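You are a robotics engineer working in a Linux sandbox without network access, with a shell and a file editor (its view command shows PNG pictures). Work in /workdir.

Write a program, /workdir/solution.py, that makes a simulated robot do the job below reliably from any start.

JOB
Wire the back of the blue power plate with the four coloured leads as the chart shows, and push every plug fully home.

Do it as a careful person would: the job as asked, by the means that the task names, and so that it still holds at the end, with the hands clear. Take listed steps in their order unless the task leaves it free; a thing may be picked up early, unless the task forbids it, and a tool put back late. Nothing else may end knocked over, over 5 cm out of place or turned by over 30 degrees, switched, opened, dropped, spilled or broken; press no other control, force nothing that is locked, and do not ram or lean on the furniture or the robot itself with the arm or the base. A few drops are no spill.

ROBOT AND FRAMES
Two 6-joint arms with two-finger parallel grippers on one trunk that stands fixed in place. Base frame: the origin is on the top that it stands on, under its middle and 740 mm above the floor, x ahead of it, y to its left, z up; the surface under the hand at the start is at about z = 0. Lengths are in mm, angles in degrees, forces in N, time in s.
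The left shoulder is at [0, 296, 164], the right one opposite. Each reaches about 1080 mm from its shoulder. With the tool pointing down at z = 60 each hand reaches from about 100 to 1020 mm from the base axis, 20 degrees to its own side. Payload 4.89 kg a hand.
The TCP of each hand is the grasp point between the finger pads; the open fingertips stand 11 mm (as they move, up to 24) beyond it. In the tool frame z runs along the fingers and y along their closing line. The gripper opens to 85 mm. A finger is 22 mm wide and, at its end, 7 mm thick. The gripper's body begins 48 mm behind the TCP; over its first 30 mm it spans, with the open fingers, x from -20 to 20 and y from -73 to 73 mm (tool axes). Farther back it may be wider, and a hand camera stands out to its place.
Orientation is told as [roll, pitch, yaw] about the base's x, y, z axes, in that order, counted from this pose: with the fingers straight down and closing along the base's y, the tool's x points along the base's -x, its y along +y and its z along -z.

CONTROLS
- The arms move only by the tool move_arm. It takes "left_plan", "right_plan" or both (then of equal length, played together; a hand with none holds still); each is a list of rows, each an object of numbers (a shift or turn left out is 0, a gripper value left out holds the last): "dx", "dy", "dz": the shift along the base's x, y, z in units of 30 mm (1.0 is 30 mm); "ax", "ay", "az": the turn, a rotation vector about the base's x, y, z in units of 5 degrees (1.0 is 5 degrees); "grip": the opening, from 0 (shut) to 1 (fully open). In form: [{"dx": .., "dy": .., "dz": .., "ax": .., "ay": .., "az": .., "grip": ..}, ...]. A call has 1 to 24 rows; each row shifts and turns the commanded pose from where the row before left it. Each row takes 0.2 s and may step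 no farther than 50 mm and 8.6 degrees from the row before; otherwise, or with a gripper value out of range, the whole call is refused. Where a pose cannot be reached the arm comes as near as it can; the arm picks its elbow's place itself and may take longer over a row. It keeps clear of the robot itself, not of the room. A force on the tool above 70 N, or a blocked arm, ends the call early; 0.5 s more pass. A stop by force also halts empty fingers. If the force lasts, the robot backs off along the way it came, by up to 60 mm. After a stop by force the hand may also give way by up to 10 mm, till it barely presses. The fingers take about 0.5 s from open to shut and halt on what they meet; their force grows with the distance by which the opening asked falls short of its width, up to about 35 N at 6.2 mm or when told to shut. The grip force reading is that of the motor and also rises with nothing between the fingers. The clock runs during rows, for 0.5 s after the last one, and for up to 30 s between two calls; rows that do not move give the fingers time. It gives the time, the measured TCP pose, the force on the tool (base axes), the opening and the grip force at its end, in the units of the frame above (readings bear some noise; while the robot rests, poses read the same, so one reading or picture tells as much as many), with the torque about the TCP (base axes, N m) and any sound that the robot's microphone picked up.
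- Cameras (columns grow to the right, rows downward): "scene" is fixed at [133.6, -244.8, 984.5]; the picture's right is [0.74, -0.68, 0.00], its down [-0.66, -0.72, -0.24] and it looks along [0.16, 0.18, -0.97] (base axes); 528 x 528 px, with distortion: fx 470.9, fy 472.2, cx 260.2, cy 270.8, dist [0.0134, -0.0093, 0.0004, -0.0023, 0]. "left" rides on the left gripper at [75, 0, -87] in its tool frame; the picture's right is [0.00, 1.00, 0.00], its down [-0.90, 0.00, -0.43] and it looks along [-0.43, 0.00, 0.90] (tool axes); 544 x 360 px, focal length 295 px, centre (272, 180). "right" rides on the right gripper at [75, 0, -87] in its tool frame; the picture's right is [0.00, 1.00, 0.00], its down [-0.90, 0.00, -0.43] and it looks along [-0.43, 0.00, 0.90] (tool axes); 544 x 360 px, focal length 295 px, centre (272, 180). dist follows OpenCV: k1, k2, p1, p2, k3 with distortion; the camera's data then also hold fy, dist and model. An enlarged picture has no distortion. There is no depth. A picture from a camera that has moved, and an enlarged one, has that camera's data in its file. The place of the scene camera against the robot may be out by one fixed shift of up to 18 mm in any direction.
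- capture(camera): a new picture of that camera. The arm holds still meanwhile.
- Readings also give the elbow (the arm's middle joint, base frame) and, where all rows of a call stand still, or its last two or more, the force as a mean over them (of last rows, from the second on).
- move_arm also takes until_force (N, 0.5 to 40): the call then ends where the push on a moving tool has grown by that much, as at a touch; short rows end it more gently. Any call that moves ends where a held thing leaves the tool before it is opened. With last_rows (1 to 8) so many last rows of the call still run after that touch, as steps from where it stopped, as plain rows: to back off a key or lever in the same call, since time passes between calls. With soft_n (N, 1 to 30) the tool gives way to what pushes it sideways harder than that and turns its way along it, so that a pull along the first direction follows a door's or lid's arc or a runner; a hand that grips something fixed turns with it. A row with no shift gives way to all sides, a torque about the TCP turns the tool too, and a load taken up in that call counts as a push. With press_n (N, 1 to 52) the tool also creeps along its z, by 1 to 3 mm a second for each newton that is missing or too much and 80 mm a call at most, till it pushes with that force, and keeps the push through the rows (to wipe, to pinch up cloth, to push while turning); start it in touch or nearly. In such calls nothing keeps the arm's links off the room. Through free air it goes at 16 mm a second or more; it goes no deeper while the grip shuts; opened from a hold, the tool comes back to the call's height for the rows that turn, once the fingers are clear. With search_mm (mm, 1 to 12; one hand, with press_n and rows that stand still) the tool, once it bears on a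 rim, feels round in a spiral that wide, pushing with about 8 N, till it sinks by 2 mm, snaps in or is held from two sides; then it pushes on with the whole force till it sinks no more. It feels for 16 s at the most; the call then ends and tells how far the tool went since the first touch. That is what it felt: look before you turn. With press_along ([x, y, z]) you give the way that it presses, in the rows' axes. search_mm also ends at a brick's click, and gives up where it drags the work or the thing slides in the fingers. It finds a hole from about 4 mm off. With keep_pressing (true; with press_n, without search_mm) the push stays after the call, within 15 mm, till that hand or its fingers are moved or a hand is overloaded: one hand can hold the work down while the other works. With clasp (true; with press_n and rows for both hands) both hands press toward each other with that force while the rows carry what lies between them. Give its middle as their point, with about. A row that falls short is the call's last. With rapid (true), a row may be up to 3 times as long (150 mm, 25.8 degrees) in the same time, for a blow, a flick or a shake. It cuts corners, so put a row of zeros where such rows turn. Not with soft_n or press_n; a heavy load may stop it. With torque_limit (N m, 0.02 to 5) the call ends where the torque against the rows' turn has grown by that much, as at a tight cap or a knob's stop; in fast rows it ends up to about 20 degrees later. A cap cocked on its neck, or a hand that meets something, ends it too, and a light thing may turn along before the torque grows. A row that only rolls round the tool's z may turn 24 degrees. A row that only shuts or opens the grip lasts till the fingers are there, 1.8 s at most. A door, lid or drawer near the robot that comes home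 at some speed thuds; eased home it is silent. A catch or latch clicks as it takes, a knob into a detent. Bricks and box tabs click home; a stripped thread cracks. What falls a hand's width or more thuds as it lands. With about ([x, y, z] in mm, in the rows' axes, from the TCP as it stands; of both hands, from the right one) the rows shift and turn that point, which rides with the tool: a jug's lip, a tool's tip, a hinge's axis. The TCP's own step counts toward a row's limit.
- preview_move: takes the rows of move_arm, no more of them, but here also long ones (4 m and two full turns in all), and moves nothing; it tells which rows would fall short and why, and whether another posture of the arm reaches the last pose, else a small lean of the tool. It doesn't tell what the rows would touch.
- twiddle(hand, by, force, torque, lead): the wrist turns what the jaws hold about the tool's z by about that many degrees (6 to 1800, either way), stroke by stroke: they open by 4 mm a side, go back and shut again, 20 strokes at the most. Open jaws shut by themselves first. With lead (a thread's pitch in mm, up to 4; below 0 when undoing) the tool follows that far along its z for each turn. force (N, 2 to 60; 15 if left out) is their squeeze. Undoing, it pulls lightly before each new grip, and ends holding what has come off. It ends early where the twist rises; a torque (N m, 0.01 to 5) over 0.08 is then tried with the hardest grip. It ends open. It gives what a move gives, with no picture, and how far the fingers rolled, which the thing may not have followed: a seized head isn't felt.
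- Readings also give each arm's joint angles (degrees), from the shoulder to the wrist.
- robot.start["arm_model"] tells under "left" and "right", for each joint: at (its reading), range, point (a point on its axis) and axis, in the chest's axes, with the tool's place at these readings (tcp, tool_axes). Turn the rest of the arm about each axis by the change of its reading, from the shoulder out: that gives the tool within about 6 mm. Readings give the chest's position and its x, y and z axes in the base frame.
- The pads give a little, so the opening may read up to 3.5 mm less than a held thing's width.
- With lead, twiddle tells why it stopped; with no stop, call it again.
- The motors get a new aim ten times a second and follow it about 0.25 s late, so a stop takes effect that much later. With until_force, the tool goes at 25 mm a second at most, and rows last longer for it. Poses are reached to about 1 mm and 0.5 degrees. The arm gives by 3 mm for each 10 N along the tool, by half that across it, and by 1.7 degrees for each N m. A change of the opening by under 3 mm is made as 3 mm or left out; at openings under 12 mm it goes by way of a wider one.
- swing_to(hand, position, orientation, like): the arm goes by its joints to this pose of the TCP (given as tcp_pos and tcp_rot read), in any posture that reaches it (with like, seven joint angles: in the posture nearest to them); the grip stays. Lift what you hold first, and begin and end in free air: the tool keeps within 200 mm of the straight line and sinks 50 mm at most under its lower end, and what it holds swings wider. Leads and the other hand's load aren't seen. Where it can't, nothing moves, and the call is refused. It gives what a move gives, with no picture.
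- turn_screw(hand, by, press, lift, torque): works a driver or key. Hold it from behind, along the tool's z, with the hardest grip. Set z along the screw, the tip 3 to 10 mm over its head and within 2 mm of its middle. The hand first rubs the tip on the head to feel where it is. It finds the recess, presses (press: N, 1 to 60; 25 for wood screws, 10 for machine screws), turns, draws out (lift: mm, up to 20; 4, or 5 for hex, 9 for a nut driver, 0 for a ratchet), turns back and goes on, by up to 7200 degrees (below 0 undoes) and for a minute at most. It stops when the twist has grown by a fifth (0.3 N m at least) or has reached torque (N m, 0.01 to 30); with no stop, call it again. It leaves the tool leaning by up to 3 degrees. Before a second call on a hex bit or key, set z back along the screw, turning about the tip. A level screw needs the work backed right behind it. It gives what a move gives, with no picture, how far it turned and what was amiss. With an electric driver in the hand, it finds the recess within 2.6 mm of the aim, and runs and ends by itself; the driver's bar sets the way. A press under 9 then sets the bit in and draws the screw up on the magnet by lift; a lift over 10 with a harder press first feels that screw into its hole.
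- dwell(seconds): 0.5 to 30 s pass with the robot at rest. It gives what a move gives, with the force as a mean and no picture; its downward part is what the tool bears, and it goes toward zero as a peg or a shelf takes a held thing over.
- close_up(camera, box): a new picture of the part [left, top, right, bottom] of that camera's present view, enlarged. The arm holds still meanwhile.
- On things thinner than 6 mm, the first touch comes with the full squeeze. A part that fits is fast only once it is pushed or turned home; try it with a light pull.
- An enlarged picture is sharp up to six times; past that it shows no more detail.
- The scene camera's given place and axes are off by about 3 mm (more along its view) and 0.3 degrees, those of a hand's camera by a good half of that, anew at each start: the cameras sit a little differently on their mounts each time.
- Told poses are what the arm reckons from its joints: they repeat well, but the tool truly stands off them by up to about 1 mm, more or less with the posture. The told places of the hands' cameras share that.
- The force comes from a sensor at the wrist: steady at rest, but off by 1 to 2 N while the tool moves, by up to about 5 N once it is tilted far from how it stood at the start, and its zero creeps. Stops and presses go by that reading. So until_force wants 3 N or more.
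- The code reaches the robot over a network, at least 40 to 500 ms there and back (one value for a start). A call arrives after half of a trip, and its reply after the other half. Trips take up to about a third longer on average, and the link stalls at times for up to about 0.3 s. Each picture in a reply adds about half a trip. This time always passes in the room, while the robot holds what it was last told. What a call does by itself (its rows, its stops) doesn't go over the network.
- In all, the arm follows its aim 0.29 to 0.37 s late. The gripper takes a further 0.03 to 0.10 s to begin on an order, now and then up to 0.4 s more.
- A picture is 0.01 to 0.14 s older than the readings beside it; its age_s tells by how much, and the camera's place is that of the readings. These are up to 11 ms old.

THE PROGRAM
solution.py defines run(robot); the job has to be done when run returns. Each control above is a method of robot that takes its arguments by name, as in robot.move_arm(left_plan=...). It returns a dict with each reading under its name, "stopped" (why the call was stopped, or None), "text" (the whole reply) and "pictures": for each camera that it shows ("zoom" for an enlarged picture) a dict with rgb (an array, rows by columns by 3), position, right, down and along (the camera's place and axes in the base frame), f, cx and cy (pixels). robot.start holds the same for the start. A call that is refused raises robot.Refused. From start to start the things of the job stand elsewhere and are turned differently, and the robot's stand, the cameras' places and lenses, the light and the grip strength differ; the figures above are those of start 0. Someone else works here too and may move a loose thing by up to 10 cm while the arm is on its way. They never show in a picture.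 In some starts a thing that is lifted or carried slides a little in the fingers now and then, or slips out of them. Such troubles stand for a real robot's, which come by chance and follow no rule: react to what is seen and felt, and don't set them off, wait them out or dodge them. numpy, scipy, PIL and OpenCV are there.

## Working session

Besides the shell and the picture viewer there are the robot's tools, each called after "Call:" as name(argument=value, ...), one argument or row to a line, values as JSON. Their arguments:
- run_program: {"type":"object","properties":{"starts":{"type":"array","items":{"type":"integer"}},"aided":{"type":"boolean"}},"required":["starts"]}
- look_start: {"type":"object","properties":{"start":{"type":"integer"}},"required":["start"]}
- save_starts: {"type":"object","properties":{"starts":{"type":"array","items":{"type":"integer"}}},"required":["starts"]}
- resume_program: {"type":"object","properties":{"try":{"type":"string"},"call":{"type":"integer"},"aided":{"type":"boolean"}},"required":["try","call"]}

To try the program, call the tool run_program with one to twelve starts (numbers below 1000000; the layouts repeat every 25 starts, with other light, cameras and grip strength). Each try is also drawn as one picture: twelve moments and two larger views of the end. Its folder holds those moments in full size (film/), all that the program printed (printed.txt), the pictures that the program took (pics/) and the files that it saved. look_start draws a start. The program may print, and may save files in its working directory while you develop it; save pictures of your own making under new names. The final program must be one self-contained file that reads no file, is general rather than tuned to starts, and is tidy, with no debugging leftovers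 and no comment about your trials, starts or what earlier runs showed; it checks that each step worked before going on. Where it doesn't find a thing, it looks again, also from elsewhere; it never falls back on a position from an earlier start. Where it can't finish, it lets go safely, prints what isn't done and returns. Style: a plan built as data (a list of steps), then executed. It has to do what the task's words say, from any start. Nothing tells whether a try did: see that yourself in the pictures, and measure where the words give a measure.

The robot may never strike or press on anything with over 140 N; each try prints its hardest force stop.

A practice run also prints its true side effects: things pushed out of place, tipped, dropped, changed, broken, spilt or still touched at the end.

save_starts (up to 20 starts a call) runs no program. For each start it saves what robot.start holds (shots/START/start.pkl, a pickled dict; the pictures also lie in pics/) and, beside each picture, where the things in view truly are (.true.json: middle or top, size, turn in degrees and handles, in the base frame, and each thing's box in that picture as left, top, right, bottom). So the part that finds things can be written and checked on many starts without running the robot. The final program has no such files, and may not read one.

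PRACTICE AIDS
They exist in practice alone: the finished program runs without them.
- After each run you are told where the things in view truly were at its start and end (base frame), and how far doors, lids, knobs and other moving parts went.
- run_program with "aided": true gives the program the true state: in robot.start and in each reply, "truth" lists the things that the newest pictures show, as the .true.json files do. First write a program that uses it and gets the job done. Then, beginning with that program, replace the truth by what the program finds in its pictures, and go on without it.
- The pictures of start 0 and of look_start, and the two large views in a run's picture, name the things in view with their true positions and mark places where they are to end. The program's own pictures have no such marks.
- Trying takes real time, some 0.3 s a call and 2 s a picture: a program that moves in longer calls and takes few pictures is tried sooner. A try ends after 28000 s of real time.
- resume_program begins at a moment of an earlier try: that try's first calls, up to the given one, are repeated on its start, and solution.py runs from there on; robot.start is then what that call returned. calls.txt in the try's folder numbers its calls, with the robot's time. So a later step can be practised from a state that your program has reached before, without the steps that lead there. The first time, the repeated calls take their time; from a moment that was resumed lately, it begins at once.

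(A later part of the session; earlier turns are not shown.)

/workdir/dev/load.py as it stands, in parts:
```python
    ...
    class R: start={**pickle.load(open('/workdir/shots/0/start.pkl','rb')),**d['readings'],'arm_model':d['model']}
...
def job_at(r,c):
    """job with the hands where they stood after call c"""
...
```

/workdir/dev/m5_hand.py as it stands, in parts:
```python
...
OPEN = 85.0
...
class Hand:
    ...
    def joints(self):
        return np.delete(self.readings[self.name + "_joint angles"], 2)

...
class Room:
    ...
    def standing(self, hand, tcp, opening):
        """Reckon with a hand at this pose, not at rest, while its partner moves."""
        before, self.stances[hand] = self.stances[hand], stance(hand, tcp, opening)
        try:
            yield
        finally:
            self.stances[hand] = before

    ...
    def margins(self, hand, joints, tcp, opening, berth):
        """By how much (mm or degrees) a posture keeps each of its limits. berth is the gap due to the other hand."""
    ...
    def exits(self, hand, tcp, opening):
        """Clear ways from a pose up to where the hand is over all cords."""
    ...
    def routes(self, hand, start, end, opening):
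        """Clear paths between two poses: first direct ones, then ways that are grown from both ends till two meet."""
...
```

```bash
cd /workdir/dev; cat m90_job.py
```

```text
# ---------------------------------------------------------------- the job

Step = namedtuple("Step", "title action arguments tries vital", defaults=((), 2, False))


class Job(Planner):
    """The steps that change the bench. A step raises Setback if it did not work."""

    def __init__(self, robot):
        super().__init__(robot)
        self.confirmed = set()      # terminals whose plugs were found to be home since a lead was last handled

    def find_pinch(self, colour):
        """Look closely at a lead and choose where to take hold of it: (plug, pinch, meeting). Failing a plug, any of its cord will do."""
        choice = self.choose_pinch(self.loose_plugs(colour))
        if choice is not None:
            return choice
        for place in itertools.islice(self.handy_places(colour), 3):
            views = self.rig.look_around(self.hands, place, 240, 160)
            if len(views) > 1:
                self.note_cords(views, place, 80)
                for pinch in sorted(self.pinches_of(colour, self.stretches_near(colour, place)), key=lambda pinch: pinch.price):
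                    if self.plan_laying(pinch.hand, pinch.tcp, colour, self.leash(colour, pinch.tcp, None)):
                        return None, pinch, None
        raise Setback("the fingers cannot get at the lead")

    def take(self, pinch, plug):
        """Close the fingers on a cord, after a last look at its plug from close by."""
        _, hand, tcp, opening = pinch
        self.attempts.append(pinch)
        self.confirmed.clear()
        self.mind_plugs(but=plug and plug.position)
        if not (self.rig.travel(hand, tcp @ pose(-STANDOFF * UP), opening) and hand.can_reach([tcp])):
            raise Setback("the hand cannot get to the lead")
        if plug is not None:
            view = hand.picture(plug.position, 75)
            seen = track_plug([view], plug.colour, plug.frame, (0.5, 150.0))
            shift, ray = seen.position - plug.position, unit(plug.position - view.camera[:3, 3])
            trace_plug("before grip", seen, [view], self.plate, plug.frame)  #D
            if seen.score < 0.5 * plug.score or np.linalg.norm(shift) > 4:
                raise Setback("the plug is not where it was")
            tcp = shifted(tcp, (shift - ray * shift[2] / ray[2]) * 0.7)
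        hand.follow([tcp @ pose(-14 * UP)], 0.4)
        hand.creep(tcp, 7)
        hand.grip(0)
        note("pinched", hand.tcp[:3, 3] - tcp[:3, 3], hand.opening)  #D
        if not hand.holding:
            self.let_go(hand)
            raise Setback("the fingers did not close on the cord")

    def carry(self, hand, colour, path):
        """Move what a hand holds of a lead along a path. If the lead is caught, the hand goes back."""
        start = hand.aim
        if not self.rig.make_room(hand):
            raise Setback("the other hand is in the way")
        spots, self.cords[colour], self.spots[colour] = self.spots[colour], NO_POINTS, []
        self.mind_plugs()
        arrived = hand.follow(path, 0.7, until_force=9)
        if not hand.holding:
            raise Setback("the lead slipped out of the fingers")
        if not arrived:
            steps = [start] + subdivide([start] + path, 15, 5)
            here = np.argmin([distance(apply(step, 100 * BALL), apply(hand.aim, 100 * BALL)) for step in steps])
            hand.follow(steps[here::-1], 0.7)
            self.spots[colour] = spots
            self.caught.add(colour)
            if self.anchor(colour) is None:
                self.work_free(hand, colour)
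            raise Setback("the lead is caught")

    def work_free(self, hand, colour):
        """Tug gently from side to side at a loose lead that is caught at the plate, till it follows both ways."""
        u, v, _ = apply(inverse(self.plate), hand.aim[:3, 3])
        side = np.copysign(1, v)
        snag, followed = apply(self.plate, (np.clip(u, -80, 80), 52 * side, 20)), 0
        for slant in TUG_SLANTS:
            goal = self.plan_tug(hand, colour, snag, turn(slant * UP) @ self.plate[:3, 1] * side)
            if goal is not None and hand.holding and followed < 2:
                followed = followed + 1 if hand.follow([raised(hand.aim, 120), goal], 0.7, until_force=11) else 0
                note("tug", slant, followed, apply(inverse(self.plate), hand.aim[:3, 3]).round(), apply(inverse(self.plate), goal[:3, 3]).round())  #D
                slack = shifted(hand.aim, 25 * unit(snag - hand.aim[:3, 3]))
                if not followed and self.room.passable(hand, [hand.aim, slack], PLUG_WIDTH):
                    hand.follow([slack], 0.5)

    def way_back(self, hand):
        """The pose to which a hand can draw back along its fingers."""
        ways = [hand.aim @ pose(-back * UP) for back in (2 * STANDOFF, STANDOFF, 25)]
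        return next((way for way in ways if self.room.passable(hand, [ways[-1], way], RELEASE_OPENING, 0)), ways[-1])

    def let_go(self, hand, opening=RELEASE_OPENING):
        hand.grip(max(opening, hand.opening + 5))
        hand.follow([self.way_back(hand)], 0.4)

    def lay_down(self, hand, colour, leash):
        """Put whatever a hand holds of a lead on the bench, or as low as it gets, and let go."""
        self.rig.make_room(hand)
        with self.room.standing(hand.partner, hand.partner.aim, hand.partner.opening):
            path = self.plan_laying(hand, hand.aim, colour, leash) if hand.holding else None
            if path is not None:
                with contextlib.suppress(Setback):
                    self.carry(hand, colour, path)
            lower = [shifted(hand.aim, -drop * UP) for drop in range(0, 200, 5)]
            clear = list(itertools.takewhile(lambda tcp: self.room.strain(hand, shifted(tcp, -12 * UP), RELEASE_OPENING) < np.inf, lower))
            if hand.holding and len(clear) > 2:
                hand.follow(clear[-1:], 0.5, until_force=5)
            self.laid.append(hand.aim[:3, 3])
            note("laid", hand.name, apply(inverse(self.plate), hand.aim[:3, 3]).round(), hand.opening)  #D
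            self.let_go(hand, next((wide for wide in (44, 34) if self.room.strain(hand, hand.aim, wide) < np.inf), RELEASE_OPENING))

    def see_held(self, giver, colour, expected):
        """The pose of the plug that a giver holds out."""
        point = expected[:3, 3]

        def blocked(ray):
            return 7 * ramp(gap_to_hand(giver.aim, CORD_WIDTH, point + np.outer(np.arange(-160, 160, 4), ray)), 9, -4)

        views = [self.rig.picture(giver, point, 80)] if apply(inverse(giver.aim), point)[0] > 0 else []
        if views and held_by_pin(inverse(giver.aim) @ expected) and abs(giver.opening - CORD_WIDTH) < 0.5:
            plug = track_plug(views, colour, expected, (0.5, 100.0))
            trace_plug("by pin", plug, views, self.plate, expected, expected)  #D
            if plug.score > 0.6 and distance(plug.position, point) < 3 and np.linalg.norm(turn_between(expected, plug.frame)) < 10:
                return expected
        views = self.rig.look_around([giver.partner], point, 230, 110, views, blocked)
        if len(views) < 2:
            raise Setback("the plug that is held out cannot be viewed")
        plug = track_plug(views, colour, expected)
        if plug.score < 0.72:
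            plug = max(filter(None, [plug, fit_plug(views, colour, point, views)]), key=lambda fit: fit.score)
        trace_plug("held", plug, views, self.plate, expected, expected)  #D
        if plug.score < 0.5:
            raise Setback("the plug that is held out is not in sight")
        return plug.frame

    def receive(self, taker, colour, frame, spin):
        """Close a taker's fingers on the plug that its partner holds out. Returns the grip and the delivery, or None."""
        giver, room = taker.partner, self.room
        for grip in fitting_grips(inverse(giver.tcp) @ frame):
            tcp = frame @ grip.tool
            far = tcp @ pose(-2 * STANDOFF * UP)
            if room.strain(taker, tcp, GRIP_OPENING, 0) == np.inf or not room.passable(taker, [tcp, far], GRIP_OPENING, 0):
                continue
            with room.standing(giver, room.rests[giver], OPEN):
                delivery = self.plan_delivery(taker, tcp, grip, colour, spin)
            with room.standing(taker, tcp, PLUG_WIDTH):
                free_to_go = delivery and any(room.routes(giver, self.way_back(giver), room.rests[giver], OPEN))
            if free_to_go and self.rig.travel(taker, far, GRIP_OPENING) and taker.can_reach([tcp]):
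                arrived = taker.follow([tcp @ pose(-25 * UP)], 0.5) and taker.creep(tcp, 6)
                if arrived and abs(taker.grip(0) - PLUG_WIDTH) < 1.3:
                    note("received", round(bearing(grip.tool[:, 2])), taker.opening)  #D
                    return grip, delivery
                note("MISSED", arrived, taker.opening)  #D
                self.let_go(taker)
                break
        return None

    def hand_over(self, giver, colour, meeting):
        """Pass the plug by which a giver has pinched the cord to its partner. Returns the grip and the delivery."""
        for _ in range(3):
            self.carry(giver, colour, meeting.path)
            with self.room.standing(giver, giver.aim, CORD_WIDTH):
                frame = self.see_held(giver, colour, meeting.frame)
                spin = meeting.spin + wrap(spin_in_hand(giver.aim, frame) - spin_in_hand(giver.aim, meeting.frame))
                received = self.receive(giver.partner, colour, frame, spin)
            if received:
                with self.room.standing(giver.partner, giver.partner.aim, PLUG_WIDTH):
                    self.let_go(giver)
                return received
            meeting = self.plan_meeting(giver, giver.aim, inverse(giver.aim) @ frame, colour, spin)
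            if meeting is None:
                break
        raise Setback("the plug cannot be handed over")

    def true_grip(self, hand, grip, colour):
        """The grip as a picture of the held plug shows it."""
        expected = hand.tcp @ inverse(grip.tool)
        view = hand.picture(expected[:3, 3], 60)
        plug = track_plug([view], colour, expected, (0.5, 5000.0))
        trace_plug("in hand", plug, [view], self.plate, expected, hand.tcp)  #D
        return grip._replace(tool=inverse(plug.frame) @ hand.tcp) if plug.score > 0.45 else grip

    def cord_in_way(self, hand, grip, seat):
        """The cord under the plug that a hand holds just over its seat: (colour, shift from the hole); or None."""
        hole = apply(seat, (BODY[0] - 3, 0, 0))

        def blocked(ray):
            return 9 * ramp(gap_to_hand(hand.aim, PLUG_WIDTH, hole - np.outer(np.arange(30, 200, 4), ray)), 12, -2)

        views = [self.rig.picture(hand, hole, 60)]
        with self.room.standing(hand, hand.aim, PLUG_WIDTH):
            views = self.rig.look_around([hand.partner], hole, 260, 60, views, blocked)
        if not self.rig.make_room(hand):
            raise Setback("the other hand is in the way")
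        score, colour, shift = cord_under(views, seat, hand.tcp @ inverse(grip.tool))
        trace_under(views, seat, hand.tcp @ inverse(grip.tool), (score, colour, shift))  #D
        return (colour, shift * (1, 1, 0)) if score > 0.2 else None

    def sweep(self, hand, cord, sense):
        """With the pin of a held plug, brush a cord at this shift from the hole outward (sense 1) or across the hole (-1)."""
        here = hand.aim
        for length, slant in sorted(itertools.product((50, 35, 25, 16), range(-60, 61, 20)), key=lambda way: abs(way[1]) / 3 - way[0]):
            way = sense * heading(bearing(cord) + slant)
            start = cord - 8 * way
            path = [shifted(here, step) for step in (12 * UP, start + 12 * UP, start, start + length * way, 0 * UP)]
            if self.room.passable(hand, path, PLUG_WIDTH):
                note("sweep", length, slant, sense)  #D
                if not hand.follow([step for step in path for _ in range(2)], 0.15, until_force=7):
                    hand.follow([shifted(hand.aim, 12 * UP), shifted(here, 12 * UP)], 0.3)
                return

    def unwind(self, hand, grip, terminal, seat, cord):
        """Lift a held plug off its own cord, turn its boot to that side and come in again. Returns the seat for that turn."""
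        sense = np.copysign(1, np.cross(seat[:3, 1], cord)[2])
        for angle in (90, 60, 30, -45, 0):
            turned = turned_about(seat, seat[:3, 3], turn(sense * angle * UP))
            end, out = shifted(turned @ grip.tool, HOVER * UP), 35 * turned[:3, 1]
            path = [shifted(hand.aim, 55 * UP), shifted(end, out + 40 * UP), shifted(end, out), end]
            aimed_well = angle == 0 or crowding(terminal, bearing((inverse(self.plate) @ turned)[:, 1]), self.seated) < 2.5
            if (aimed_well and self.room.passable(hand, [hand.aim] + path, PLUG_WIDTH)
                    and self.room.strain(hand, turned @ grip.tool, RELEASE_OPENING) < np.inf):
                note("unwind", sense * angle)  #D
                if not hand.follow(path, 0.5, until_force=9):
                    raise Setback("the lead is caught")
                return turned
        return seat

    def line_up(self, hand, grip, colour, terminal, seat):
        """Bring a held plug's pin just over its terminal, with no cord under the plug. Returns the seat and the tool's pose there."""
        for remedy in REMEDIES + [None]:
            seen = self.true_grip(hand, grip, colour)
            if self.room.strain(hand, shifted(seat @ seen.tool, 4 * UP), PLUG_WIDTH) == np.inf:
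                seen = grip
            tcp = seat @ seen.tool
            if hand.aim[2, 3] > tcp[2, 3] + SKIM + 6:
                hand.follow([shifted(tcp, HOVER * UP)], 0.4)
            hand.creep(shifted(tcp, SKIM * UP), 5)
            obstacle = self.cord_in_way(hand, seen, seat)
            if obstacle is None or remedy is None:
                break
            if remedy == "unwind" and obstacle[0] == colour:
                seat = self.unwind(hand, seen, terminal, seat, obstacle[1])
            else:
                self.sweep(hand, obstacle[1], -1 if remedy == "sweep across" else 1)
        return seat, tcp

    def insert(self, hand, grip, colour, terminal, seat):
        """Feel a held plug into a terminal and push till it holds there. Returns the plug's pose."""
        for reach in (5, 9):
            seat, tcp = self.line_up(hand, grip, colour, terminal, seat)
            felt = hand.press(20, search_mm=reach)
            if "sank" in felt and "snap" not in felt:
                hand.press(28)
            proud = hand.tcp[2, 3] - tcp[2, 3]
            note("inserted", hand.tcp[:3, 3] - tcp[:3, 3], "snap" in felt, "sank" in felt or None)  #D
            if "snap" in felt or ("sank" in felt and -7 < proud < 7.5):
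                return seat
            hand.follow([shifted(hand.aim, (HOVER - proud) * UP)], 0.3)
            hand.aim = hand.tcp
        raise Setback("the plug does not go in")

    def push_on(self, terminal):
        """Push on the back of a plug with shut fingers. Returns how proud it stood at the first touch and under the push."""
        seat = self.seated[terminal]
        top, cords = seat[:3, 3] + (BODY[0] + finger_reach(0)) * UP, self.cords_of(WIRING, self.seated.values())

        def surcharge(hand, tcp):
            price = self.room.strain(hand, shifted(tcp, 2.5 * UP), 0)
            if price == np.inf or next(self.room.exits(hand, shifted(tcp, 30 * UP), 0), None) is None:
                return np.inf
            return price + abs(hand.arm.joints(tcp)[5] - hand.joints[5]) / 100

        poses = [(price, pose(top, turn(yaw * UP) @ TOOL_DOWN) @ pose(shift)) for yaw in range(0, 360, 30) for price, shift in PUSH_SHIFTS]
        options = [(price + 2 * cord_price(tcp, 0, cords) + 3 * self.rig.resting(hand), hand, tcp) for price, tcp in poses for hand in self.hands]
        for _, hand, tcp in itertools.islice(by_price(options, surcharge, 0.5), 8):
            if self.rig.travel(hand, shifted(tcp, 30 * UP), 0):
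                heights = [-np.inf] * 2
                if not hand.creep(shifted(tcp, -4 * UP), 5):
                    heights[0] = hand.tcp[2, 3] - tcp[2, 3]
                    for force in (18, 46) if heights[0] > 1.2 else (46,):
                        hand.press(force)
                    heights[1] = hand.tcp[2, 3] - tcp[2, 3]
                hand.send([{"dz": 1}] * 2 + [{"dz": 0}])
                hand.aim = hand.tcp
                note("pressed", terminal, *heights)  #D
                return heights
        raise Setback("no hand can get to the terminal")

    def press_home(self, terminal):
        """Push a plug home. Returns whether it felt firm and at the right height."""
        self.mind_plugs()
        touched, pushed = self.push_on(terminal)
        if pushed < -3:
            del self.seated[terminal]
            raise Setback("the plug is not in its terminal")
        return pushed < 1.0 and touched - pushed < 0.9

    def unplug(self, terminal):
        """Draw a plug just out of its terminal, swivelled a little if need be. Returns the hand, its grip and the seat."""
        frame, cords = self.seated[terminal], self.cords_of(WIRING, self.seated.values())
        self.mind_plugs(but=frame[:3, 3])

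        def surcharge(hand, grip, seat):
            tcp = seat @ grip.tool
            return (max(self.room.strain(hand, place, RELEASE_OPENING) for place in (shifted(tcp, -2 * UP), tcp @ pose(-STANDOFF * UP)))
                    + cord_price(tcp, RELEASE_OPENING, cords))

        options = [(grip.price + abs(swivel) / 8, hand, grip, frame @ pose(axes=turn([swivel, 0, 0])))
                   for hand, grip, swivel in itertools.product(self.hands, GRIPS, (0, -12, 12, -22, 22))]
        for _, hand, grip, seat in itertools.islice(by_price(options, surcharge), 6):
            tcp = seat @ grip.tool
            if self.rig.travel(hand, tcp @ pose(-STANDOFF * UP), RELEASE_OPENING):
                if hand.creep(shifted(tcp, 2 * UP), 8) and abs(hand.grip(0) - PLUG_WIDTH) < 1.3:
                    del self.seated[terminal]
                    self.confirmed.clear()
                    hand.follow([shifted(tcp, SKIM * UP)], 0.03)
                    return hand, grip, seat
                self.let_go(hand)
        raise Setback("a plug that is not home cannot be drawn out")

    def straighten(self, hand, grip, colour, seat):
        """Lift a plug from over its seat till the cord is just taut, which takes out a kink. Returns a seat and the path back."""
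        anchor = self.anchor(colour)
        if anchor is not None:
            slack, taut = (pose(anchor[:3, 3] + (lead_length(colour) + extra) * unit(2 * UP - seat[:3, 1]), seat[:3, :3]) @ grip.tool
                           for extra in (-35, 25))
            way = [shifted(hand.aim, 50 * UP), slack]
            delivery = self.plan_delivery(hand, slack, grip, colour, self.spin_at_rest(colour, seat))
            if delivery and self.room.passable(hand, [hand.aim, *way, taut], PLUG_WIDTH):
                if hand.follow(way, 0.7, until_force=5):
                    hand.follow([taut], 0.025, until_force=3.5)
                note("straightened", distance((hand.aim @ inverse(grip.tool))[:3, 3], anchor[:3, 3]) - lead_length(colour))  #D
                hand.follow([slack], 0.5)
                return delivery[0].frame, delivery[1]
        return seat, []

    def seat_plug(self, hand, grip, colour, terminal, seat, path):
        """Bring the plug that a hand holds along a path and into its terminal, let go and push it home."""
        try:
            if path:
                self.carry(hand, colour, path)
            self.seated[terminal] = self.insert(hand, grip, colour, terminal, seat)
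        except Setback:
            self.lay_down(hand, colour, np.inf if self.anchor(colour) is None else lead_length(colour) - 55)
            raise
        self.let_go(hand)
        self.press_home(terminal)

    def plug_in(self, colour):
        """Take up a loose plug of a lead and put it home in its terminal."""
        plug, pinch, meeting = self.find_pinch(colour)
        trace_choice((plug, pinch, meeting), self.plate)  #D
        self.take(pinch, plug)
        try:
            if meeting is None:
                raise Setback("the lead could only be laid in a handier place")
            grip, (seat, path) = self.hand_over(pinch.hand, colour, meeting)
        except Setback:
            self.lay_down(pinch.hand, colour, self.leash(colour, pinch.tcp, plug))
            raise
        note("deliver", seat.terminal, round(bearing((inverse(self.plate) @ seat.frame)[:, 1])))  #D
        self.attempts, self.laid = [], []
        self.seat_plug(pinch.hand.partner, grip, colour, seat.terminal, seat.frame, path)

    def connect(self, colour, count):
        """See to it that this many plugs of a lead are in their terminals."""
        for _ in range(len(self.free_terminals(colour)) + count - 2):
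            self.survey()
            self.inspect_plate()
            other = self.lead_in_way(colour)
            self.plug_in(other or colour)
            if other:
                raise Setback(f"the {other} lead lay on the terminal")

    def confirm(self, colour, terminal):
        """Make sure by feel, or else by sight, that a plug is home. One that stands proud is drawn out and put in again."""
        if terminal not in self.seated:
            self.connect(colour, 2)
        if not (terminal in self.confirmed or self.press_home(terminal) or self.looks_home(colour, terminal)):
            hand, grip, seat = self.unplug(terminal)
            self.seat_plug(hand, grip, colour, terminal, *self.straighten(hand, grip, colour, seat))
            raise Setback("the plug stood proud")
        self.confirmed.add(terminal)

    def finish(self):
        self.mind_plugs()
        if not all([self.rig.make_room(hand) for hand in self.hands]):
            raise Setback("a hand is not clear")

    def plan(self):
        """The steps of the job. The wiring comes round again for any plug that was missed or has come out."""
        prepare = ([Step("raise the arms", self.rig.clear_start), Step("find the plate", self.locate_plate, vital=True)]
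                   + [Step(f"calibrate the {hand.name} hand", self.calibrate_hand, (hand,), 3, True) for hand in self.hands]
                   + [Step("map the bench", self.map_bench, vital=True)])
        wire = []
        for colour, terminals in WIRING.items():
            wire += [Step(f"connect plug {count} of the {colour} lead", self.connect, (colour, count), 5) for count in (1, 2)]
            wire += [Step(f"push home the plug of {name}", self.confirm, (colour, name), 3) for name in terminals]
        check = [Step("look the plate over", self.inspect_plate)]
        return prepare + wire + 2 * (check + wire)


def attempt(step):
    """Try a step as often as it allows. Returns why it did not work, or None."""
    for _ in range(step.tries):
        trace_step(step)  #D
        try:
            return step.action(*step.arguments)
        except Setback as setback:
            note("SETBACK", setback)  #D
            reason = setback
    return reason


def run(robot):
    job, outcomes = Job(robot), {}
    _state["job"] = job  #D
    for step in job.plan():
        if skip_step(job, step): continue  #D
        outcomes[step.title] = attempt(step)
        if step.vital and outcomes[step.title]:
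            outcomes["wire the plate"] = "it could not be begun"
            break
    outcomes["draw the hands clear"] = attempt(Step("draw the hands clear", job.finish))
    for title, reason in outcomes.items():
        if reason:
            print(f"Not done: {title} ({reason}).")
```

```bash
cd /workdir/dev; cat m80_rig.py; cat q4.py; cat lg.py; python3 lg.py 031_start204 262 280; python3 lg.py 031_start215 180 195
```

```text
# ---------------------------------------------------------------- travelling and looking

class Rig:
    """The robot as a whole: one hand travels and looks while the other rests or holds still."""

    def __init__(self, robot):
        readings = dict(robot.start)
        self.robot, self.hands = robot, [Hand(robot, name, readings) for name in HANDS]
        self.hands[0].partner, self.hands[1].partner = self.hands[::-1]
        self.room = Room(self.hands)

    def clear_start(self):
        for hand in self.hands:
            high = raised(hand.aim, 420)
            hand.follow([high, high] + joint_path(hand.arm, high, self.room.rests[hand]), 1.5)

    def resting(self, hand):
        return distance(hand.aim, self.room.rests[hand]) < 8

    def drive(self, hand, target, opening, tries=3):
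        path = next(filter(hand.can_reach, itertools.islice(self.room.routes(hand, hand.aim, target, opening), tries)), None)
        if path is None: note("NO ROUTE", hand.name, hand.aim[:3, 3], target[:3, 3])  #D
        return path is not None and hand.follow(with_pauses(hand.aim, path), 2.0, opening)

    def make_room(self, hand):
        """Send a hand's partner to rest, unless it is meant to stand where it is. Returns whether that worked."""
        place = self.room.stances[hand.partner].tcp
        with self.room.standing(hand, hand.aim, hand.opening):
            return distance(hand.partner.aim, place) < 8 or any(self.drive(hand.partner, place, OPEN, 30) for _ in range(2))

    def travel(self, hand, target, opening=OPEN):
        """Bring an empty hand to a pose. Returns whether it got there."""
        return self.make_room(hand) and self.drive(hand, target, opening)

    def viewpoints(self, hands, point, span, cost):
        """Clear poses that aim a camera at a point, the handiest first. cost(ray, yaw) rates each outlook."""
        def surcharge(hand, tcp):
            price = self.room.strain(hand, tcp, OPEN) / 3
            return price if price < np.inf and self.room.in_sight(hand, hand.arm.joints(tcp), (tcp @ hand.mount)[:3, 3], point) else np.inf

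        options = []
        rays = [turn(tilt * heading(a)) @ -UP for tilt, step in ((0, 360), (14, 60), (28, 30), (42, 30), (55, 20))
                for a in range(0, 360, step)]
        for ray, yaw in itertools.product(rays, range(-180, 180, 30)):
            price = cost(ray, yaw)
            for hand, stretch in itertools.product(hands if price < 12 else (), (1, 1.35, 1.8)):
                tcp = pose(point - span * stretch * ray, axes_from(ray, heading(yaw + 90))) @ inverse(hand.mount)
                joints = hand.arm.joints(tcp)
                if joints is not None and tcp[2, 3] > 125:
                    options.append((price + 4 * (stretch - 1) + distance(joints, hand.joints) / 200 + 1.5 * self.resting(hand), hand, tcp))
        return by_price(options, surcharge)

    def look(self, hands, point, span, cost, width=None):
        """A picture of a point from about this far away, by whichever of these hands is best placed; or None."""
        for _, hand, tcp in itertools.islice(self.viewpoints(hands, point, span, cost), 8):
            if self.travel(hand, tcp):
                return self.picture(hand, None if width is None else point, width)
        return None

    def picture(self, hand, point=None, width=None):
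        """A view from where a hand stands, with the robot's own parts marked as hiding what is behind them."""
        view = hand.picture(point, width)
        for *middle, radius in self.room.body(hand, hand.joints):
            view.hide(middle + 1.25 * radius * BALL)
        for low, high in hand_boxes(round(hand.partner.opening)):
            view.hide(apply(hand.partner.tcp, box_corners(low, high)))
        return view

    def look_around(self, hands, point, span, width, views=(), blocked=lambda ray: 0):
        """Bring these pictures of a point up to three, from above and from different sides."""
        views, blocked = list(views), functools.cache(blocked)

        def cost(ray, _):
            rays = [unit(point - view.camera[:3, 3]) for view in views]
            price = abs(angle_between(ray, -UP) - (28 if rays else 0)) / 10 + blocked(tuple(ray))
            price += sum(max(0, 26 - angle_between(ray, other)) / 2 for other in rays)
            return price + (25 * max(0, 0.18 - abs(np.linalg.det([ray, *rays]))) if len(rays) == 2 else 0)

        for _ in range(3 - len(views)):
            views += filter(None, [self.look(hands, point, span, cost, width)])
        return views


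def with_pauses(start, path):
    """The path with a halt at each sharp corner, so that the arm does not cut it."""
    result = []
    for before, here, after in zip([start] + path, path, path[1:] + path[-1:]):
        inward, outward = here[:3, 3] - before[:3, 3], after[:3, 3] - here[:3, 3]
        sharp = here is not after and np.linalg.norm(inward) > 5 and angle_between(inward, outward) > 40
        result += [here] * (1 + sharp)
    return result
from rp import *
J=replay('031_start209',51); J.survey(); J.inspect_plate(); plugs=J.loose_plugs('yellow')
plug,k,m=J.choose_pinch(plugs); trace_choice((plug,k,m),J.plate); h=k.hand
pickle.dump([k.tcp]+m.path,open('/tmp/path.pkl','wb'))
for t in subdivide([k.tcp]+m.path,33,5.7):
    j=h.arm.joints(t); s,l,w,p=arm_spheres(h.arm,j)
    print(t[:3,3].round(),j.round(),np.round(list(J.room.margins(h,j,t,4,25))),'palm-sh %d palm-links %d wrist-sh %d wrist-up %d'%(sphere_gap(p,s),sphere_gap(p,l),sphere_gap(w,s),sphere_gap(w,l[:8])))
import sys,re,glob
# brief log: lg.py RUN [from [to]]; RUN may be a glob; -q hides steps without trouble
quiet='-q' in sys.argv; args=[a for a in sys.argv[1:] if a!='-q']
a=int(args[1]) if len(args)>1 else 0; b=int(args[2]) if len(args)>2 else 1e9
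num=lambda s:[float(x) for x in re.findall(r'-?\d+\.?\d*',s)]
for d in sorted(glob.glob('/workdir/runs/'+args[0])):
  out=[]
  for l in open(d+'/log.txt'):
    m=re.match(r' *[\d.]+ c(\d+) w\d+ (.*)',l)
    if not m: continue
    c,t=int(m[1]),re.sub(r'  +',' ',m[2]).replace('[ ','[')
    if not a<=c<=b: continue
    if t.startswith('STEP'):
        if c>30: out.append('\nc%d %s:'%(c,re.sub(r'connect plug (\d) of the (\w+) lead',r'\2\1',t[5:]).upper()) if not t[5:].startswith('push') else '')
    elif t.startswith('examine'):
        if 'None' in t: out.append('ex%d:none'%num(t)[0]); continue
        n=num(t.split(']',1)[1]); out.append('ex%d:%.2f(%d,%d,%d)%s'%(num(t)[0],n[0],*n[5:8],'~' if max(abs(n[10]),abs(n[13]))>.3 else ''))
    elif t.startswith('choice'): out.append('{'+t[7:].replace('left','L').replace('right','R').replace('. ',' ').replace('.]',']').replace(' o22','')+'}')
    elif t.startswith(('before grip','in hand','by pin','held')):
        k=num(t)[0]; n=[k]+num(t.split(']',1)[1]); big=n[1]<(.42 if t[0]=='i' else .55) or max(map(abs,n[6:9]))>2 or max(map(abs,n[9:12]))>8
        if big or t[0]=='h': out.append('%s%d:%.2f%s'%({'be':'bg','in':'ih','by':'bp','he':'held'}[t[:2]],n[0],n[1],str([round(x) for x in n[6:12]]).replace(' ','') if big else ''))
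    elif t.startswith('inserted'): n=num(t); out.append('ins(%.0f,%.0f,%.0f)%s'%(*n[:3],'S' if 'True' in t else '?' if 'None' in t else ''))
    elif t.startswith('pressed'): out.append('pr%.1f'%float(t.split()[-1])+('(+%.1f)'%(num(t)[0]-num(t)[1]) if len(num(t))>1 and num(t)[0]-num(t)[1]>.8 else ''))
    elif t.startswith('under'): n=num(t); out+=['U%d/%d:%s%.2f'%(n[0],len(n)-4,t.split('] ')[1][0],n[-4])]*(n[-4]>.2 or len(n)<7)
    elif t.startswith('pinched'): n=num(t); out.append('o%.1f'%n[3]+('(dz%.0f)'%n[2] if abs(n[2])>1.2 else ''))
    elif t.startswith('received'): n=num(t); out.append('s%d'%n[0]+('o%.1f'%n[1] if abs(n[1]-11.8)>.6 else ''))
    elif t.startswith('park'): out.append('P(%d,%d)'%tuple(num(t)[:2]))
    elif t.startswith('twist'): out+=['TW%d'%num(t)[0]]*(abs(num(t)[0])>90)
    elif t.startswith('seated'): n=num(t.split(']',1)[1]); out.append('!seen%d:%.2f,z%.1f'%(num(t)[0],n[0],n[7]))
    elif t.startswith('deliver'): out.append(t[8:].replace(' ',''))
    elif t.startswith(' mv'):
        if ('stopped' in t and 'it sank' not in t and ("'until_force': 5" not in t)) or 'leant' in t or 'thud' in t or 'out of reach' in t:
            out.append('<c%d %s %s>'%(c,''.join(re.findall(r"until_force': \d+|search|press_n",t)[:1])[-7:],re.sub(r'\(\w+ hand\)|; the commanded.*|stopped in row|the force on the tool | by as much as was asked','',t.split(' o ')[1])[:110]))
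    elif t.startswith(('PREVIEW','NO ROUTE')):
        s='PV' if t[0]=='P' else 'NR'+t[9]
        if s not in out[-2:]: out.append(s)
    elif not t.startswith((' view','spots','calibration','hand ','cpu')):
        s='!c%d %s'%(c,t[:130].replace('SETBACK ',''))
        if 'handier' in s: continue
        if not (out and out[-1][:22]==s[:22]): out.append(s)
  lines=' '.join(out).split('\n')
  print(d.split('/')[-1],'\n'.join(l for l in lines if not quiet or '!' in l or '<' in l or '?' in l))
031_start204 NRr !c271 laid left [20. 115. 40.] 11.9 !c273 the other hand is in the way 
c273 YELLOW2:
031_start215 NRr P(20,130) !c188 laid left [-120. 130. 40.] 12.1 !c190 the other hand is in the way 
c190 YELLOW1:
```

```bash
cd /workdir/dev; cat m85_bench.py; cat rp.py load.py
```

```text
# ---------------------------------------------------------------- knowing the bench

# The wiring chart: each lead with its two terminals.
WIRING = {"yellow": ("switch OUT", "socket L"), "black": ("inlet N", "socket N"),
          "red": ("inlet L", "switch IN"), "green": ("inlet E", "socket E")}
SLACK = 150.0               # how much longer a lead is than the way between its terminals
HANGING = 110.0             # how high the low end of a lead is carried


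def lead_length(colour):
    return distance(*(TERMINALS[name] for name in WIRING[colour])) + SLACK


class Bench:
    """What is known of the bench, and the looks that find it out."""

    def __init__(self, robot):
        self.rig = Rig(robot)
        self.room, self.hands = self.rig.room, self.rig.hands
        self.plate = self.chart = None
        self.fixtures = []          # boxes around the plate and the wooden blocks
        self.seated = {}            # terminal: the pose of the plug in it
        self.spots = {}             # colour: places that may hold a loose plug, the likeliest first
        self.mistaken = []          # (colour, place) where a closer look showed no plug
        self.cords = dict.fromkeys(WIRING, NO_POINTS)

    def free_terminals(self, colour):
        return [name for name in WIRING[colour] if name not in self.seated]

    def anchor(self, colour):
        """The pose of a lead's plug that is in a terminal, or None."""
        return next((self.seated[name] for name in WIRING[colour] if name in self.seated), None)

    def locate_plate(self):
        shot = self.rig.robot.start["pictures"]["scene"]
        guess = blue_middle(View(shot["rgb"], camera_of(shot), shot["f"], (shot["cx"], shot["cy"])))
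        for point in ([] if guess is None else [guess]) + [np.array([350, y, SOCKET_TOP]) for y in (0, -300, 300, -600)]:
            view = self.rig.look(self.hands, point, 420, lambda ray, yaw: angle_between(ray, -UP) / 10 + abs(yaw) / 60)
            self.plate = None if view is None else find_plate(view, point)
            if self.plate is not None:
                behind = apply(inverse(self.plate), self.room.cells)[..., 1]
                self.room.ground = np.clip((behind - 110) * CHART_SLOPE, LOW, TALL)
                right = self.hands[1]
                self.room.set_rest(right, np.clip(bearing(self.plate[:3, 3] - right.arm.base) - 130, -150, -80))
                return
        raise Setback("the plate is not in sight")

    def calibrate_hand(self, hand):
        views = []

        def cost(ray, yaw):
            return abs(angle_between(ray, -UP) - (28 if views else 0)) / 12 + sum(
                max(0, 90 - abs(wrap(yaw - bearing(view.camera[:, 1])))) / 20
                + max(0, 30 - angle_between(ray, view.camera[:3, 2])) / 10 for view in views)

        for _ in range(4):
            views += filter(None, [self.rig.look([hand], apply(self.plate, SOCKET_TOP * UP), 260, cost, 230)])
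        hand.trim, plate = calibrate(views, self.plate)
        hand.cast = bench_cast(views, plate)
        if hand is self.hands[1]:
            hand.offset = pose(apply(self.plate, SOCKET_TOP * UP) - apply(plate, SOCKET_TOP * UP))
            hand.aim = hand.offset @ hand.aim
        else:
            self.plate = plate
        note("hand", hand.name, "plate", plate[:3, 3], bearing(plate[:, 0]), "offset", hand.offset[:3, 3], "cast", hand.cast)  #D

    def overview(self):
        def cost(ray, yaw):
            return angle_between(ray, -UP) / 8 + abs(wrap(2 * (yaw - bearing(self.plate[:, 1])))) / 80

        points = [apply(self.plate, (u, v, 0)) for u, v in ((230, 90), (230, -80), (0, -80), (-230, -80), (-230, 90), (0, 90))]
        views = list(filter(None, [self.rig.look(self.hands, point, 420, cost) for point in points]))
        if len(views) < 3:
            raise Setback("the bench cannot be viewed")
        return views

    def map_bench(self):
        views = self.overview()
        self.chart = find_chart(views, self.plate)
        self.fixtures = [(self.plate, *box) for box in PLATE_BOXES] + [(find_block(views, self.plate, end), *BLOCK) for end in (-1, 1)]
        self.room.set_bench(bench_heights(self.room.cells, views, self.plate, self.chart), self.fixtures)
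        dump("bench", (self.plate, self.chart, self.room.bench.astype(np.float16)))  #D

    def mind_plugs(self, but=None):
        """Keep the hands clear of all plugs but the one at this place."""
        boxes = [(frame, *box) for frame in self.seated.values() for box in PLUG_BOXES]
        boxes += [(pose(spot), (-10, -10, 0), (10, 10, 6))
                  for colour, spots in self.spots.items() for spot in spots[:len(self.free_terminals(colour))]]
        self.room.set_things([box for box in boxes if but is None or distance(box[0][:3, 3], but) > 12])

    def doubt(self, colour, spot):
        """How unlikely it is that a patch of this colour at this place is a plug."""
        reach = distance(spot, self.plate[:3, 3])
        return (0.3 * sum(name == colour and distance(spot, place) < 15 for name, place in self.mistaken)
                + 0.4 * (self.room.height(spot, self.room.bench) > (spot[2] + 4 if reach < 280 else 20))
                + 0.5 * ramp(reach, 340, 500) + 0.2 * ramp(spot[2] - self.room.height(spot, self.room.bench), 20, 50))

    def survey(self):
        views = self.overview()
        self.note_cords(views, self.plate[:3, 3], np.inf)
        for colour, terminals in WIRING.items():
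            anchors = [self.seated[name][:3, 3] for name in terminals if name in self.seated]
            spots = [(share - self.doubt(colour, spot), spot)
                     for spot, share in plug_spots(without_lookalikes(views, colour, self.plate, self.chart), colour)
                     if all(distance(spot, frame[:3, 3]) > 16 for frame in self.seated.values())
                     and all(distance(spot, anchor) < lead_length(colour) + 30 for anchor in anchors)]
            spots.sort(key=lambda option: -option[0])
            self.spots[colour] = [spot for share, spot in spots if share > 0.25 and len(anchors) < 2]
            note("spots", colour, [(*np.round(apply(inverse(self.plate), p)).astype(int).tolist(), round(float(s), 2)) for s, p in spots if s > 0.2][:6])  #D
        self.mind_plugs()

    def note_cords(self, views, point, radius):
        """Bring the known cord points up to date around a point."""
        for colour, known in self.cords.items():
            seen = cord_points(without_lookalikes(views, colour, self.plate, self.chart), colour, self.plate)
            stale = (np.linalg.norm((known - point)[:, :2], axis=1) < radius) | (cdist(known, seen).min(axis=1, initial=99) < 4)
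            self.cords[colour] = np.vstack([known[~stale], seen])

    def cords_of(self, colours, clear_of=()):
        """The known points on these leads, but for those on the plugs with these poses."""
        points = np.vstack([self.cords[colour] for colour in colours])
        for frame in clear_of:
            local = apply(inverse(frame), points)
            points = points[np.any(np.abs(local - (0, 2.5, 0)) > BODY + (2, 4.5, 1), axis=1) & (gap_to_segment(local, 0 * PIN_TIP, PIN_TIP) > 2.5)]
        return points

    def other_cords(self, colour):
        return self.cords_of([other for other in WIRING if other != colour], self.seated.values())

    def look_for_plug(self, colour, spot, width):
        """The best fit of a loose plug in new pictures of this width around a place, or None; and the pictures."""
        views = self.rig.look_around(self.hands, spot, 240, width)
        plain = without_lookalikes(views, colour, self.plate, self.chart)
        for view, frame in itertools.product(plain, self.seated.values()):
            view.hide(apply(frame, box_corners(*PLUG_BOXES[0])))
        plug = fit_plug(views, colour, spot, plain) if len(views) > 1 else None
        trace_plug("examine", plug, views, self.plate)  #D
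        loose = plug and all(distance(plug.position, frame[:3, 3]) > 11 for frame in self.seated.values())
        return plug if loose else None, views

    def examine(self, colour, spot):
        """The plug at about this place, from a close look and if in doubt a closer one; None if there is none."""
        plug, views = self.look_for_plug(colour, spot, 160)
        if len(views) > 1:
            self.note_cords(views, spot, 80)
        if plug and 0.42 < plug.score < 0.65:
            plug = max(filter(None, [plug, self.look_for_plug(colour, plug.position, 75)[0]]), key=lambda fit: fit.score)
        if plug and plug.score > 0.7:
            self.room.set_bench(self.room.without_patch(plug.position), self.fixtures)
            self.mind_plugs()
        return plug if plug and plug.score > 0.55 else None

    def loose_plugs(self, colour):
        """The loose plugs of a lead that are in sight."""
        plugs, count = [], len(self.free_terminals(colour))
        for spot in self.spots[colour][:count + 2]:
            if len(plugs) < count and all(distance(spot, plug.position) > 14 for plug in plugs):
                plug = self.examine(colour, spot)
                if plug is None:
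                    self.mistaken.append((colour, spot))
                elif all(distance(plug.position, other.position) > 8 for other in plugs):
                    plugs.append(plug)
        self.spots[colour] = [plug.position for plug in plugs]
        return plugs

    def inspect_plate(self):
        """See where the cords run over the plate, and forget those plugs that have left their terminals."""
        middle = apply(self.plate, SOCKET_TOP * UP)
        views = self.rig.look_around(self.hands, middle, 320, 250)
        if len(views) < 2:
            raise Setback("the plate cannot be viewed")
        self.note_cords(views, middle, 135)
        self.forget_bare(views)

    def forget_bare(self, views):
        for name in list(self.seated):
            if any(terminal_pixel(view, self.plate, TERMINALS[name], 2) is not None for view in views):
                note("LOST", name)  #D
                del self.seated[name]

    def looks_home(self, colour, terminal):
        """Whether a plug that felt springy is seen down on its terminal and upright; more strictly so if no cord lies over it."""
        middle = self.seated[terminal][:3, 3]
        views = self.rig.look_around(self.hands, middle, 240, 80)
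        self.forget_bare(views)
        if len(views) < 2 or terminal not in self.seated:
            raise Setback("the plug is not to be seen in its terminal")
        plug = max((track_plug(views, colour, seat_frame(self.plate, terminal, angle), (0.03, 30.0)) for angle in range(0, 360, 30)),
                   key=lambda fit: fit.score)
        trace_plug("seated", plug, views, self.plate, self.seated[terminal])  #D
        if plug.score > 0.5:
            self.seated[terminal] = seat_frame(self.plate, terminal, bearing((inverse(self.plate) @ plug.frame)[:, 1]))
        self.note_cords(views, middle, 40)
        x, y, z = (self.cords_of(WIRING) - middle).T
        rise, tilt = (0.8, 4.5) if np.any((np.hypot(x, y) < 10) & (z > BODY[0] + 0.5)) else (0.2, 1.7)
        return plug.position[2] < middle[2] + rise and (plug.score < 0.5 or angle_between(plug.frame[:3, 0], -UP) < tilt)
"""replay(r,c): job whose looks return the stored views of the step starting at call c"""
import load
from load import *
from d1 import mapimg
def replay(r,c):
    J=getjob(r,c); ks=[]; on=False
    for l in open(rundir(r)+'/log.txt'):
        m=re.match(r' *[\d.]+ c(\d+) w\d+ +(.*)',l)
        if not m: continue
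        if m[2].startswith('STEP'):
            if on and int(m[1])>c: break
            on=int(m[1])==c
        if on and m[2].startswith('view'): ks.append(int(m[2].split()[1]))
    it=iter(ks)
    def look(hands,point,span,cost,width=None):
        k=next(it,None)
        if k is None: print('no more views'); return None
        v=getview(r,k); q=v.project(point)
        if not (0<q[0]<v.rgb.shape[1] and 0<q[1]<v.rgb.shape[0]): print('view',k,'off',q)
        return v
    J.rig.look=look
    return J
import glob,pickle,time,sys,json
for _f in sorted(glob.glob('/workdir/dev/m[0-9]*_*.py')): exec(compile(open(_f).read(),_f,'exec'))
from tools import sheet,pic
np.set_printoptions(precision=2,suppress=True,linewidth=200)
def note(*a): print(*[round(float(x), 2) if isinstance(x, (float, np.floating)) else x for x in a])
def trace_move(*a): pass
def trace_view(*a): pass
def trace_plug(*a): pass
def dump(*a): pass
def trace_under(*a): pass
def rundir(r): return glob.glob('/workdir/runs/'+r)[0]
def getview(r,k):
    d=pickle.load(open(rundir(r)+'/v%03d.pkl'%k,'rb'))
    v=View(cv2.imdecode(d['png'],1),d['camera'],d['focal'],d['centre'],d['cast'],cv2.imdecode(d['hidden'],0)); v.d=d; v.id=k
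    return v
def shown(v):
    im=v.rgb.copy(); im[v.hidden>0]=im[v.hidden>0]*0.7+np.array([0,0,70]); return im
def tcp_of(st,h): return pose(st[h+'_tcp_pos'],Rotation.from_euler('xyz',st[h+'_tcp_rot'],degrees=True).as_matrix()@TOOL_DOWN)
def oldview(f,cast=None):
    p,o=pic(f); st=o['st']; h=min(HANDS,key=lambda h:distance(st[h+'_tcp_pos'],p['position']))
    if cast is None: cast=np.median(chroma_of(p['rgb'][:220]).reshape(-1,2),0)-WOOD_CHROMA
    v=View(p['rgb'],camera_of(p),p['f'],(p['cx']-.5,p['cy']-.5),cast)
    for (low, high), side in itertools.product(finger_boxes(st[h+'_opening']), (-1, 1)):
        v.paint(v.hidden, apply(tcp_of(st,h), box_corners(low - 0.7, high + 0.7) * [1, side, 1]))
    v.hand=h; v.o=o
    return v
def draw(view,plug,near=None,size=200,r=24):
    P=Patch(view,plug.colour if plug else 'red',plug.position if plug else near); im=P.view.rgb.copy()
    im[P.view.hidden>0]=im[P.view.hidden>0]*0.7+np.array([0,0,70])
    if plug:
        pts,n,names,off,cl=P.edges(plug.frame,0.4)
        for q,c in zip(P.view.project(pts),cl): cv2.circle(im,tuple(np.round(q).astype(int)),1,(0,255,255) if c>0.5 else (255,0,255),-1)
    k=int((36-r)*5); im=im[k:len(im)-k,k:len(im)-k]
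    return cv2.resize(im,(size,size),interpolation=cv2.INTER_AREA)
_t=open('/workdir/dev/dev_trace.py').read()
for _n,_e in (('def trace_choice','def _snapshot'),('def restore','def skip_step')): exec(_t[_t.index(_n):_t.index(_e)])
def getjob(r,c):
    d=pickle.load(open(rundir(r)+'/state%s.pkl'%c,'rb'))
    class R: start={**pickle.load(open('/workdir/shots/0/start.pkl','rb')),**d['readings'],'arm_model':d['model']}
    J=Job(R); restore(J,d); return J
import re
def job_at(r,c):
    """job with the hands where they stood after call c"""
    ks=[int(re.findall(r'state(\d+)',f)[0]) for f in glob.glob(rundir(r)+'/state*.pkl')]; J=getjob(r,max(k for k in ks if k<=c))
    for l in open(rundir(r)+'/log.txt'):
        m=re.match(r' *[\d.]+ c(\d+) w\d+ +mv (\w) \d+ (?:\{.*?\})? (\[.*?\]) (\[.*?\]) F.* o ([\d.]+)',l)
        if m and int(m[1])<=c:
            h=J.hands[m[2]=='r']; h.readings[h.name+'_tcp_pos']=eval(m[3]); h.readings[h.name+'_tcp_rot']=eval(m[4]); h.readings[h.name+'_opening']=float(m[5]); h.aim=h.tcp
            j=h.arm.joints(h.aim)
            if j is not None: h.readings[h.name+'_joint angles']=np.insert(j,2,0)
    J.mind_plugs(); return J
```

```bash
cd /workdir/dev; grep -E " c(26[2-9]|27[0-3]) " ../runs/031_start204/log.txt | cut -c1-230; echo; grep -E " c(18[0-9]|190) " ../runs/031_start215/log.txt | cut -c1-230; grep -n "leant" ../runs/*/log.txt | cut -c1-330
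```

```text
 453.4 c262 w709    view 67 left [ 454.64 -159.55  181.1 ] [-0.42  0.08 -0.9 ] 889
 460.3 c264 w719    mv r 24  [190.6, -151.4, 489.3] [-26.5, -20.8, 66.7] F [0.2, -1.0, 2.0] [0.09, 0.18, 0.09] o 85.3
 462.8 c265 w723    mv r 9  [274.4, -160.5, 163.4] [-10.7, -28.6, 22.0] F [0.5, -1.3, 1.4] [0.15, 0.16, 0.12] o 85.3
 462.8 c266 w723    view 68 right [ 172.2  -184.38  202.05] [ 0.81  0.15 -0.57] 1541
 468.9 c268 w734    mv r 20  [273.5, -86.2, 143.9] [0.4, 67.4, 150.3] F [1.0, -3.8, 1.0] [0.25, 0.16, 0.38] o 85.3
 468.9 c269 w734    view 69 right [229.16 -60.67 243.35] [ 0.58 -0.34 -0.74] 1542
 468.9 c269 w738 NO ROUTE right [273.51 -86.72 143.17] [ 240.57 -948.76  424.39]
 468.9 c269 w742 NO ROUTE right [273.51 -86.72 143.17] [ 240.57 -948.76  424.39]
 468.9 c269 w746 NO ROUTE right [273.51 -86.72 143.17] [ 240.57 -948.76  424.39]
 468.9 c269 w750 NO ROUTE right [273.51 -86.72 143.17] [ 240.57 -948.76  424.39]
 495.3 c270 w787    mv l 24 {'until_force': 9} [503.3, -99.9, 90.9] [0.0, 0.1, -100.5] F [-0.1, 0.1, -0.1] [-0.02, 0.0, 0.01] o 11.9
 498.2 c271 w794    mv l 3 {'until_force': 9} [503.5, -100.2, 41.2] [0.0, 0.1, -100.5] F [0.4, 0.0, 0.0] [-0.01, 0.08, 0.0] o 11.9
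 498.2 c271 w794 laid left [ 20. 115.  40.] 11.9
 499.4 c272 w795    mv l 1  [503.5, -100.2, 41.5] [0.0, 0.1, -100.0] F [0.5, -0.3, 0.6] [0.0, 0.09, 0.01] o 43.9
 501.5 c273 w798    mv l 7  [503.2, -99.9, 141.7] [0.0, 0.1, -100.0] F [0.2, -0.3, -0.7] [0.05, 0.02, -0.01] o 43.5
 501.5 c273 w798 SETBACK the other hand is in the way
 501.5 c273 w798 STEP connect plug 2 of the yellow lead

 334.7 c181 w497    mv r 19  [521.9, -153.9, 209.9] [29.6, -21.5, 136.8] F [0.4, -0.5, 2.8] [0.15, -0.17, -0.01] o 85.2
 334.7 c182 w497    view 50 right [ 620.61 -188.75  252.83] [-0.81  0.14 -0.57] 1770
 341.8 c184 w508    mv r 24  [179.8, -100.6, 245.2] [20.8, 42.9, 162.5] F [0.0, -0.8, -1.5] [-0.13, -0.12, 0.12] o 85.2
 343.9 c185 w511    mv r 6  [242.0, -69.5, 145.1] [-33.1, 60.7, 102.8] F [0.1, -1.2, -2.3] [-0.21, -0.19, 0.21] o 85.2
 343.9 c186 w511    view 51 right [190.03 -53.82 244.28] [ 0.58 -0.33 -0.75] 1542
 343.9 c186 w519 NO ROUTE right [241.78 -69.17 144.68] [ 216.39 -956.73  424.41]
 343.9 c186 w527 NO ROUTE right [241.78 -69.17 144.68] [ 216.39 -956.73  424.41]
 343.9 c186 w535 NO ROUTE right [241.78 -69.17 144.68] [ 216.39 -956.73  424.41]
 343.9 c186 w548 NO ROUTE right [241.78 -69.17 144.68] [ 216.39 -956.73  424.41]
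 343.9 c186 w550 park [ 20. 130.   6.]
 403.3 c187 w630    mv l 24 {'until_force': 9} [483.0, -27.4, 64.5] [0.2, -0.2, -58.2] F [0.1, -0.9, 0.1] [0.14, 0.0, -0.01] o 12.1
 405.2 c188 w635    mv l 2 {'until_force': 9} [483.1, -27.3, 41.7] [0.2, -0.2, -58.2] F [-1.3, 0.8, 4.6] [0.09, 0.05, -0.01] o 12.1
 405.2 c188 w635 laid left [-120.  130.   40.] 12.1
 406.9 c189 w638    mv l 1  [483.0, -27.3, 41.7] [0.2, -0.2, -58.2] F [-0.1, -0.1, -0.4] [0.02, -0.01, -0.01] o 43.5
 409.1 c190 w642    mv l 7  [483.0, -27.5, 139.6] [0.2, -0.2, -58.2] F [-0.5, -0.1, -0.8] [0.03, -0.07, -0.03] o 43.5
 409.1 c190 w642 SETBACK the other hand is in the way
 409.1 c190 w642 STEP connect plug 1 of the yellow lead
../runs/014_start4/log.txt:260: 334.4 c199 w375    mv l 3 {'press_n': 30, 'search_mm': 5, 'press_along': [0, 0, -1]} [363.9, -164.6, 72.5] [-5.0, -67.1, -38.2] F [0.5, 1.1, -1.5] [-0.25, -0.21, -0.01] o 14.0 the left tool went since the first touch: [0.1, -0.5, -14.4] the left forearm leant on something, up to 66 N heard: snap s
../runs/026_start159/log.txt:90: 141.8 c105 w150    mv r 24 {'until_force': 9} [228.4, -384.7, 172.4] [-0.1, 9.7, -18.2] F [2.1, -1.5, 1.8] [-0.05, 0.07, 0.03] o 4.0 the right upper arm leant on something, up to 9 N stopped in row 8 (right hand): the force on the tool changed by as much as was asked; the commanded pose now lies 
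../runs/026_start159/log.txt:91: 146.5 c106 w161    mv r 19  [343.0, -387.5, 26.5] [0.4, 3.1, -18.7] F [1.1, 1.0, 11.2] [0.04, 0.11, 0.03] o 4.0 the right upper arm leant on something, up to 8 N
../runs/031_start209/log.txt:90: 145.2 c105 w235    mv r 24 {'until_force': 9} [367.4, -106.1, 324.9] [-0.1, 36.2, -18.0] F [1.2, 0.7, 0.0] [-0.11, -0.02, 0.08] o 4.0 the right upper arm leant on something, up to 9 N
```

```bash
cd /workdir/dev; cat > q5.py <<'E'
from load import *
for r,c in (('031_start204',269),('031_start215',186)):
    J=job_at(r,c); L,R=J.hands
    with J.room.standing(L,L.aim,L.opening):
        print(R.joints.round(), np.round(list(J.room.margins(R,R.joints,R.aim,OPEN,25))))
        ex=list(J.room.exits(R,R.aim,OPEN)); print(len(ex),[ (w[-1][:3,3].round(), R.arm.joints(w[-1]).round()) for w in ex])
        t=time.time(); p=next(J.room.routes(R,R.aim,J.room.rests[R],OPEN),None); print(p and len(p),time.time()-t)
E
python3 q5.py
```

```text
[ 70.  12. 129. 118. 155. -65.] [  3. 113. 135. 574.  68.   1.  15.   6.]
1 [(array([273., -86., 144.]), array([ 70.,  12., 129., 118., 155., -65.]))]
None 3.929769992828369
[ 73.  15. 117.  91. 147. -27.] [ 11. 113. 140. 524.  45.  18.  15.   3.]
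2 [(array([242., -70., 150.]), array([ 73.,  15., 117.,  91., 147., -27.])), (array([242., -70., 145.]), array([ 73.,  15., 117.,  91., 147., -27.]))]
None 7.9507527351379395
```

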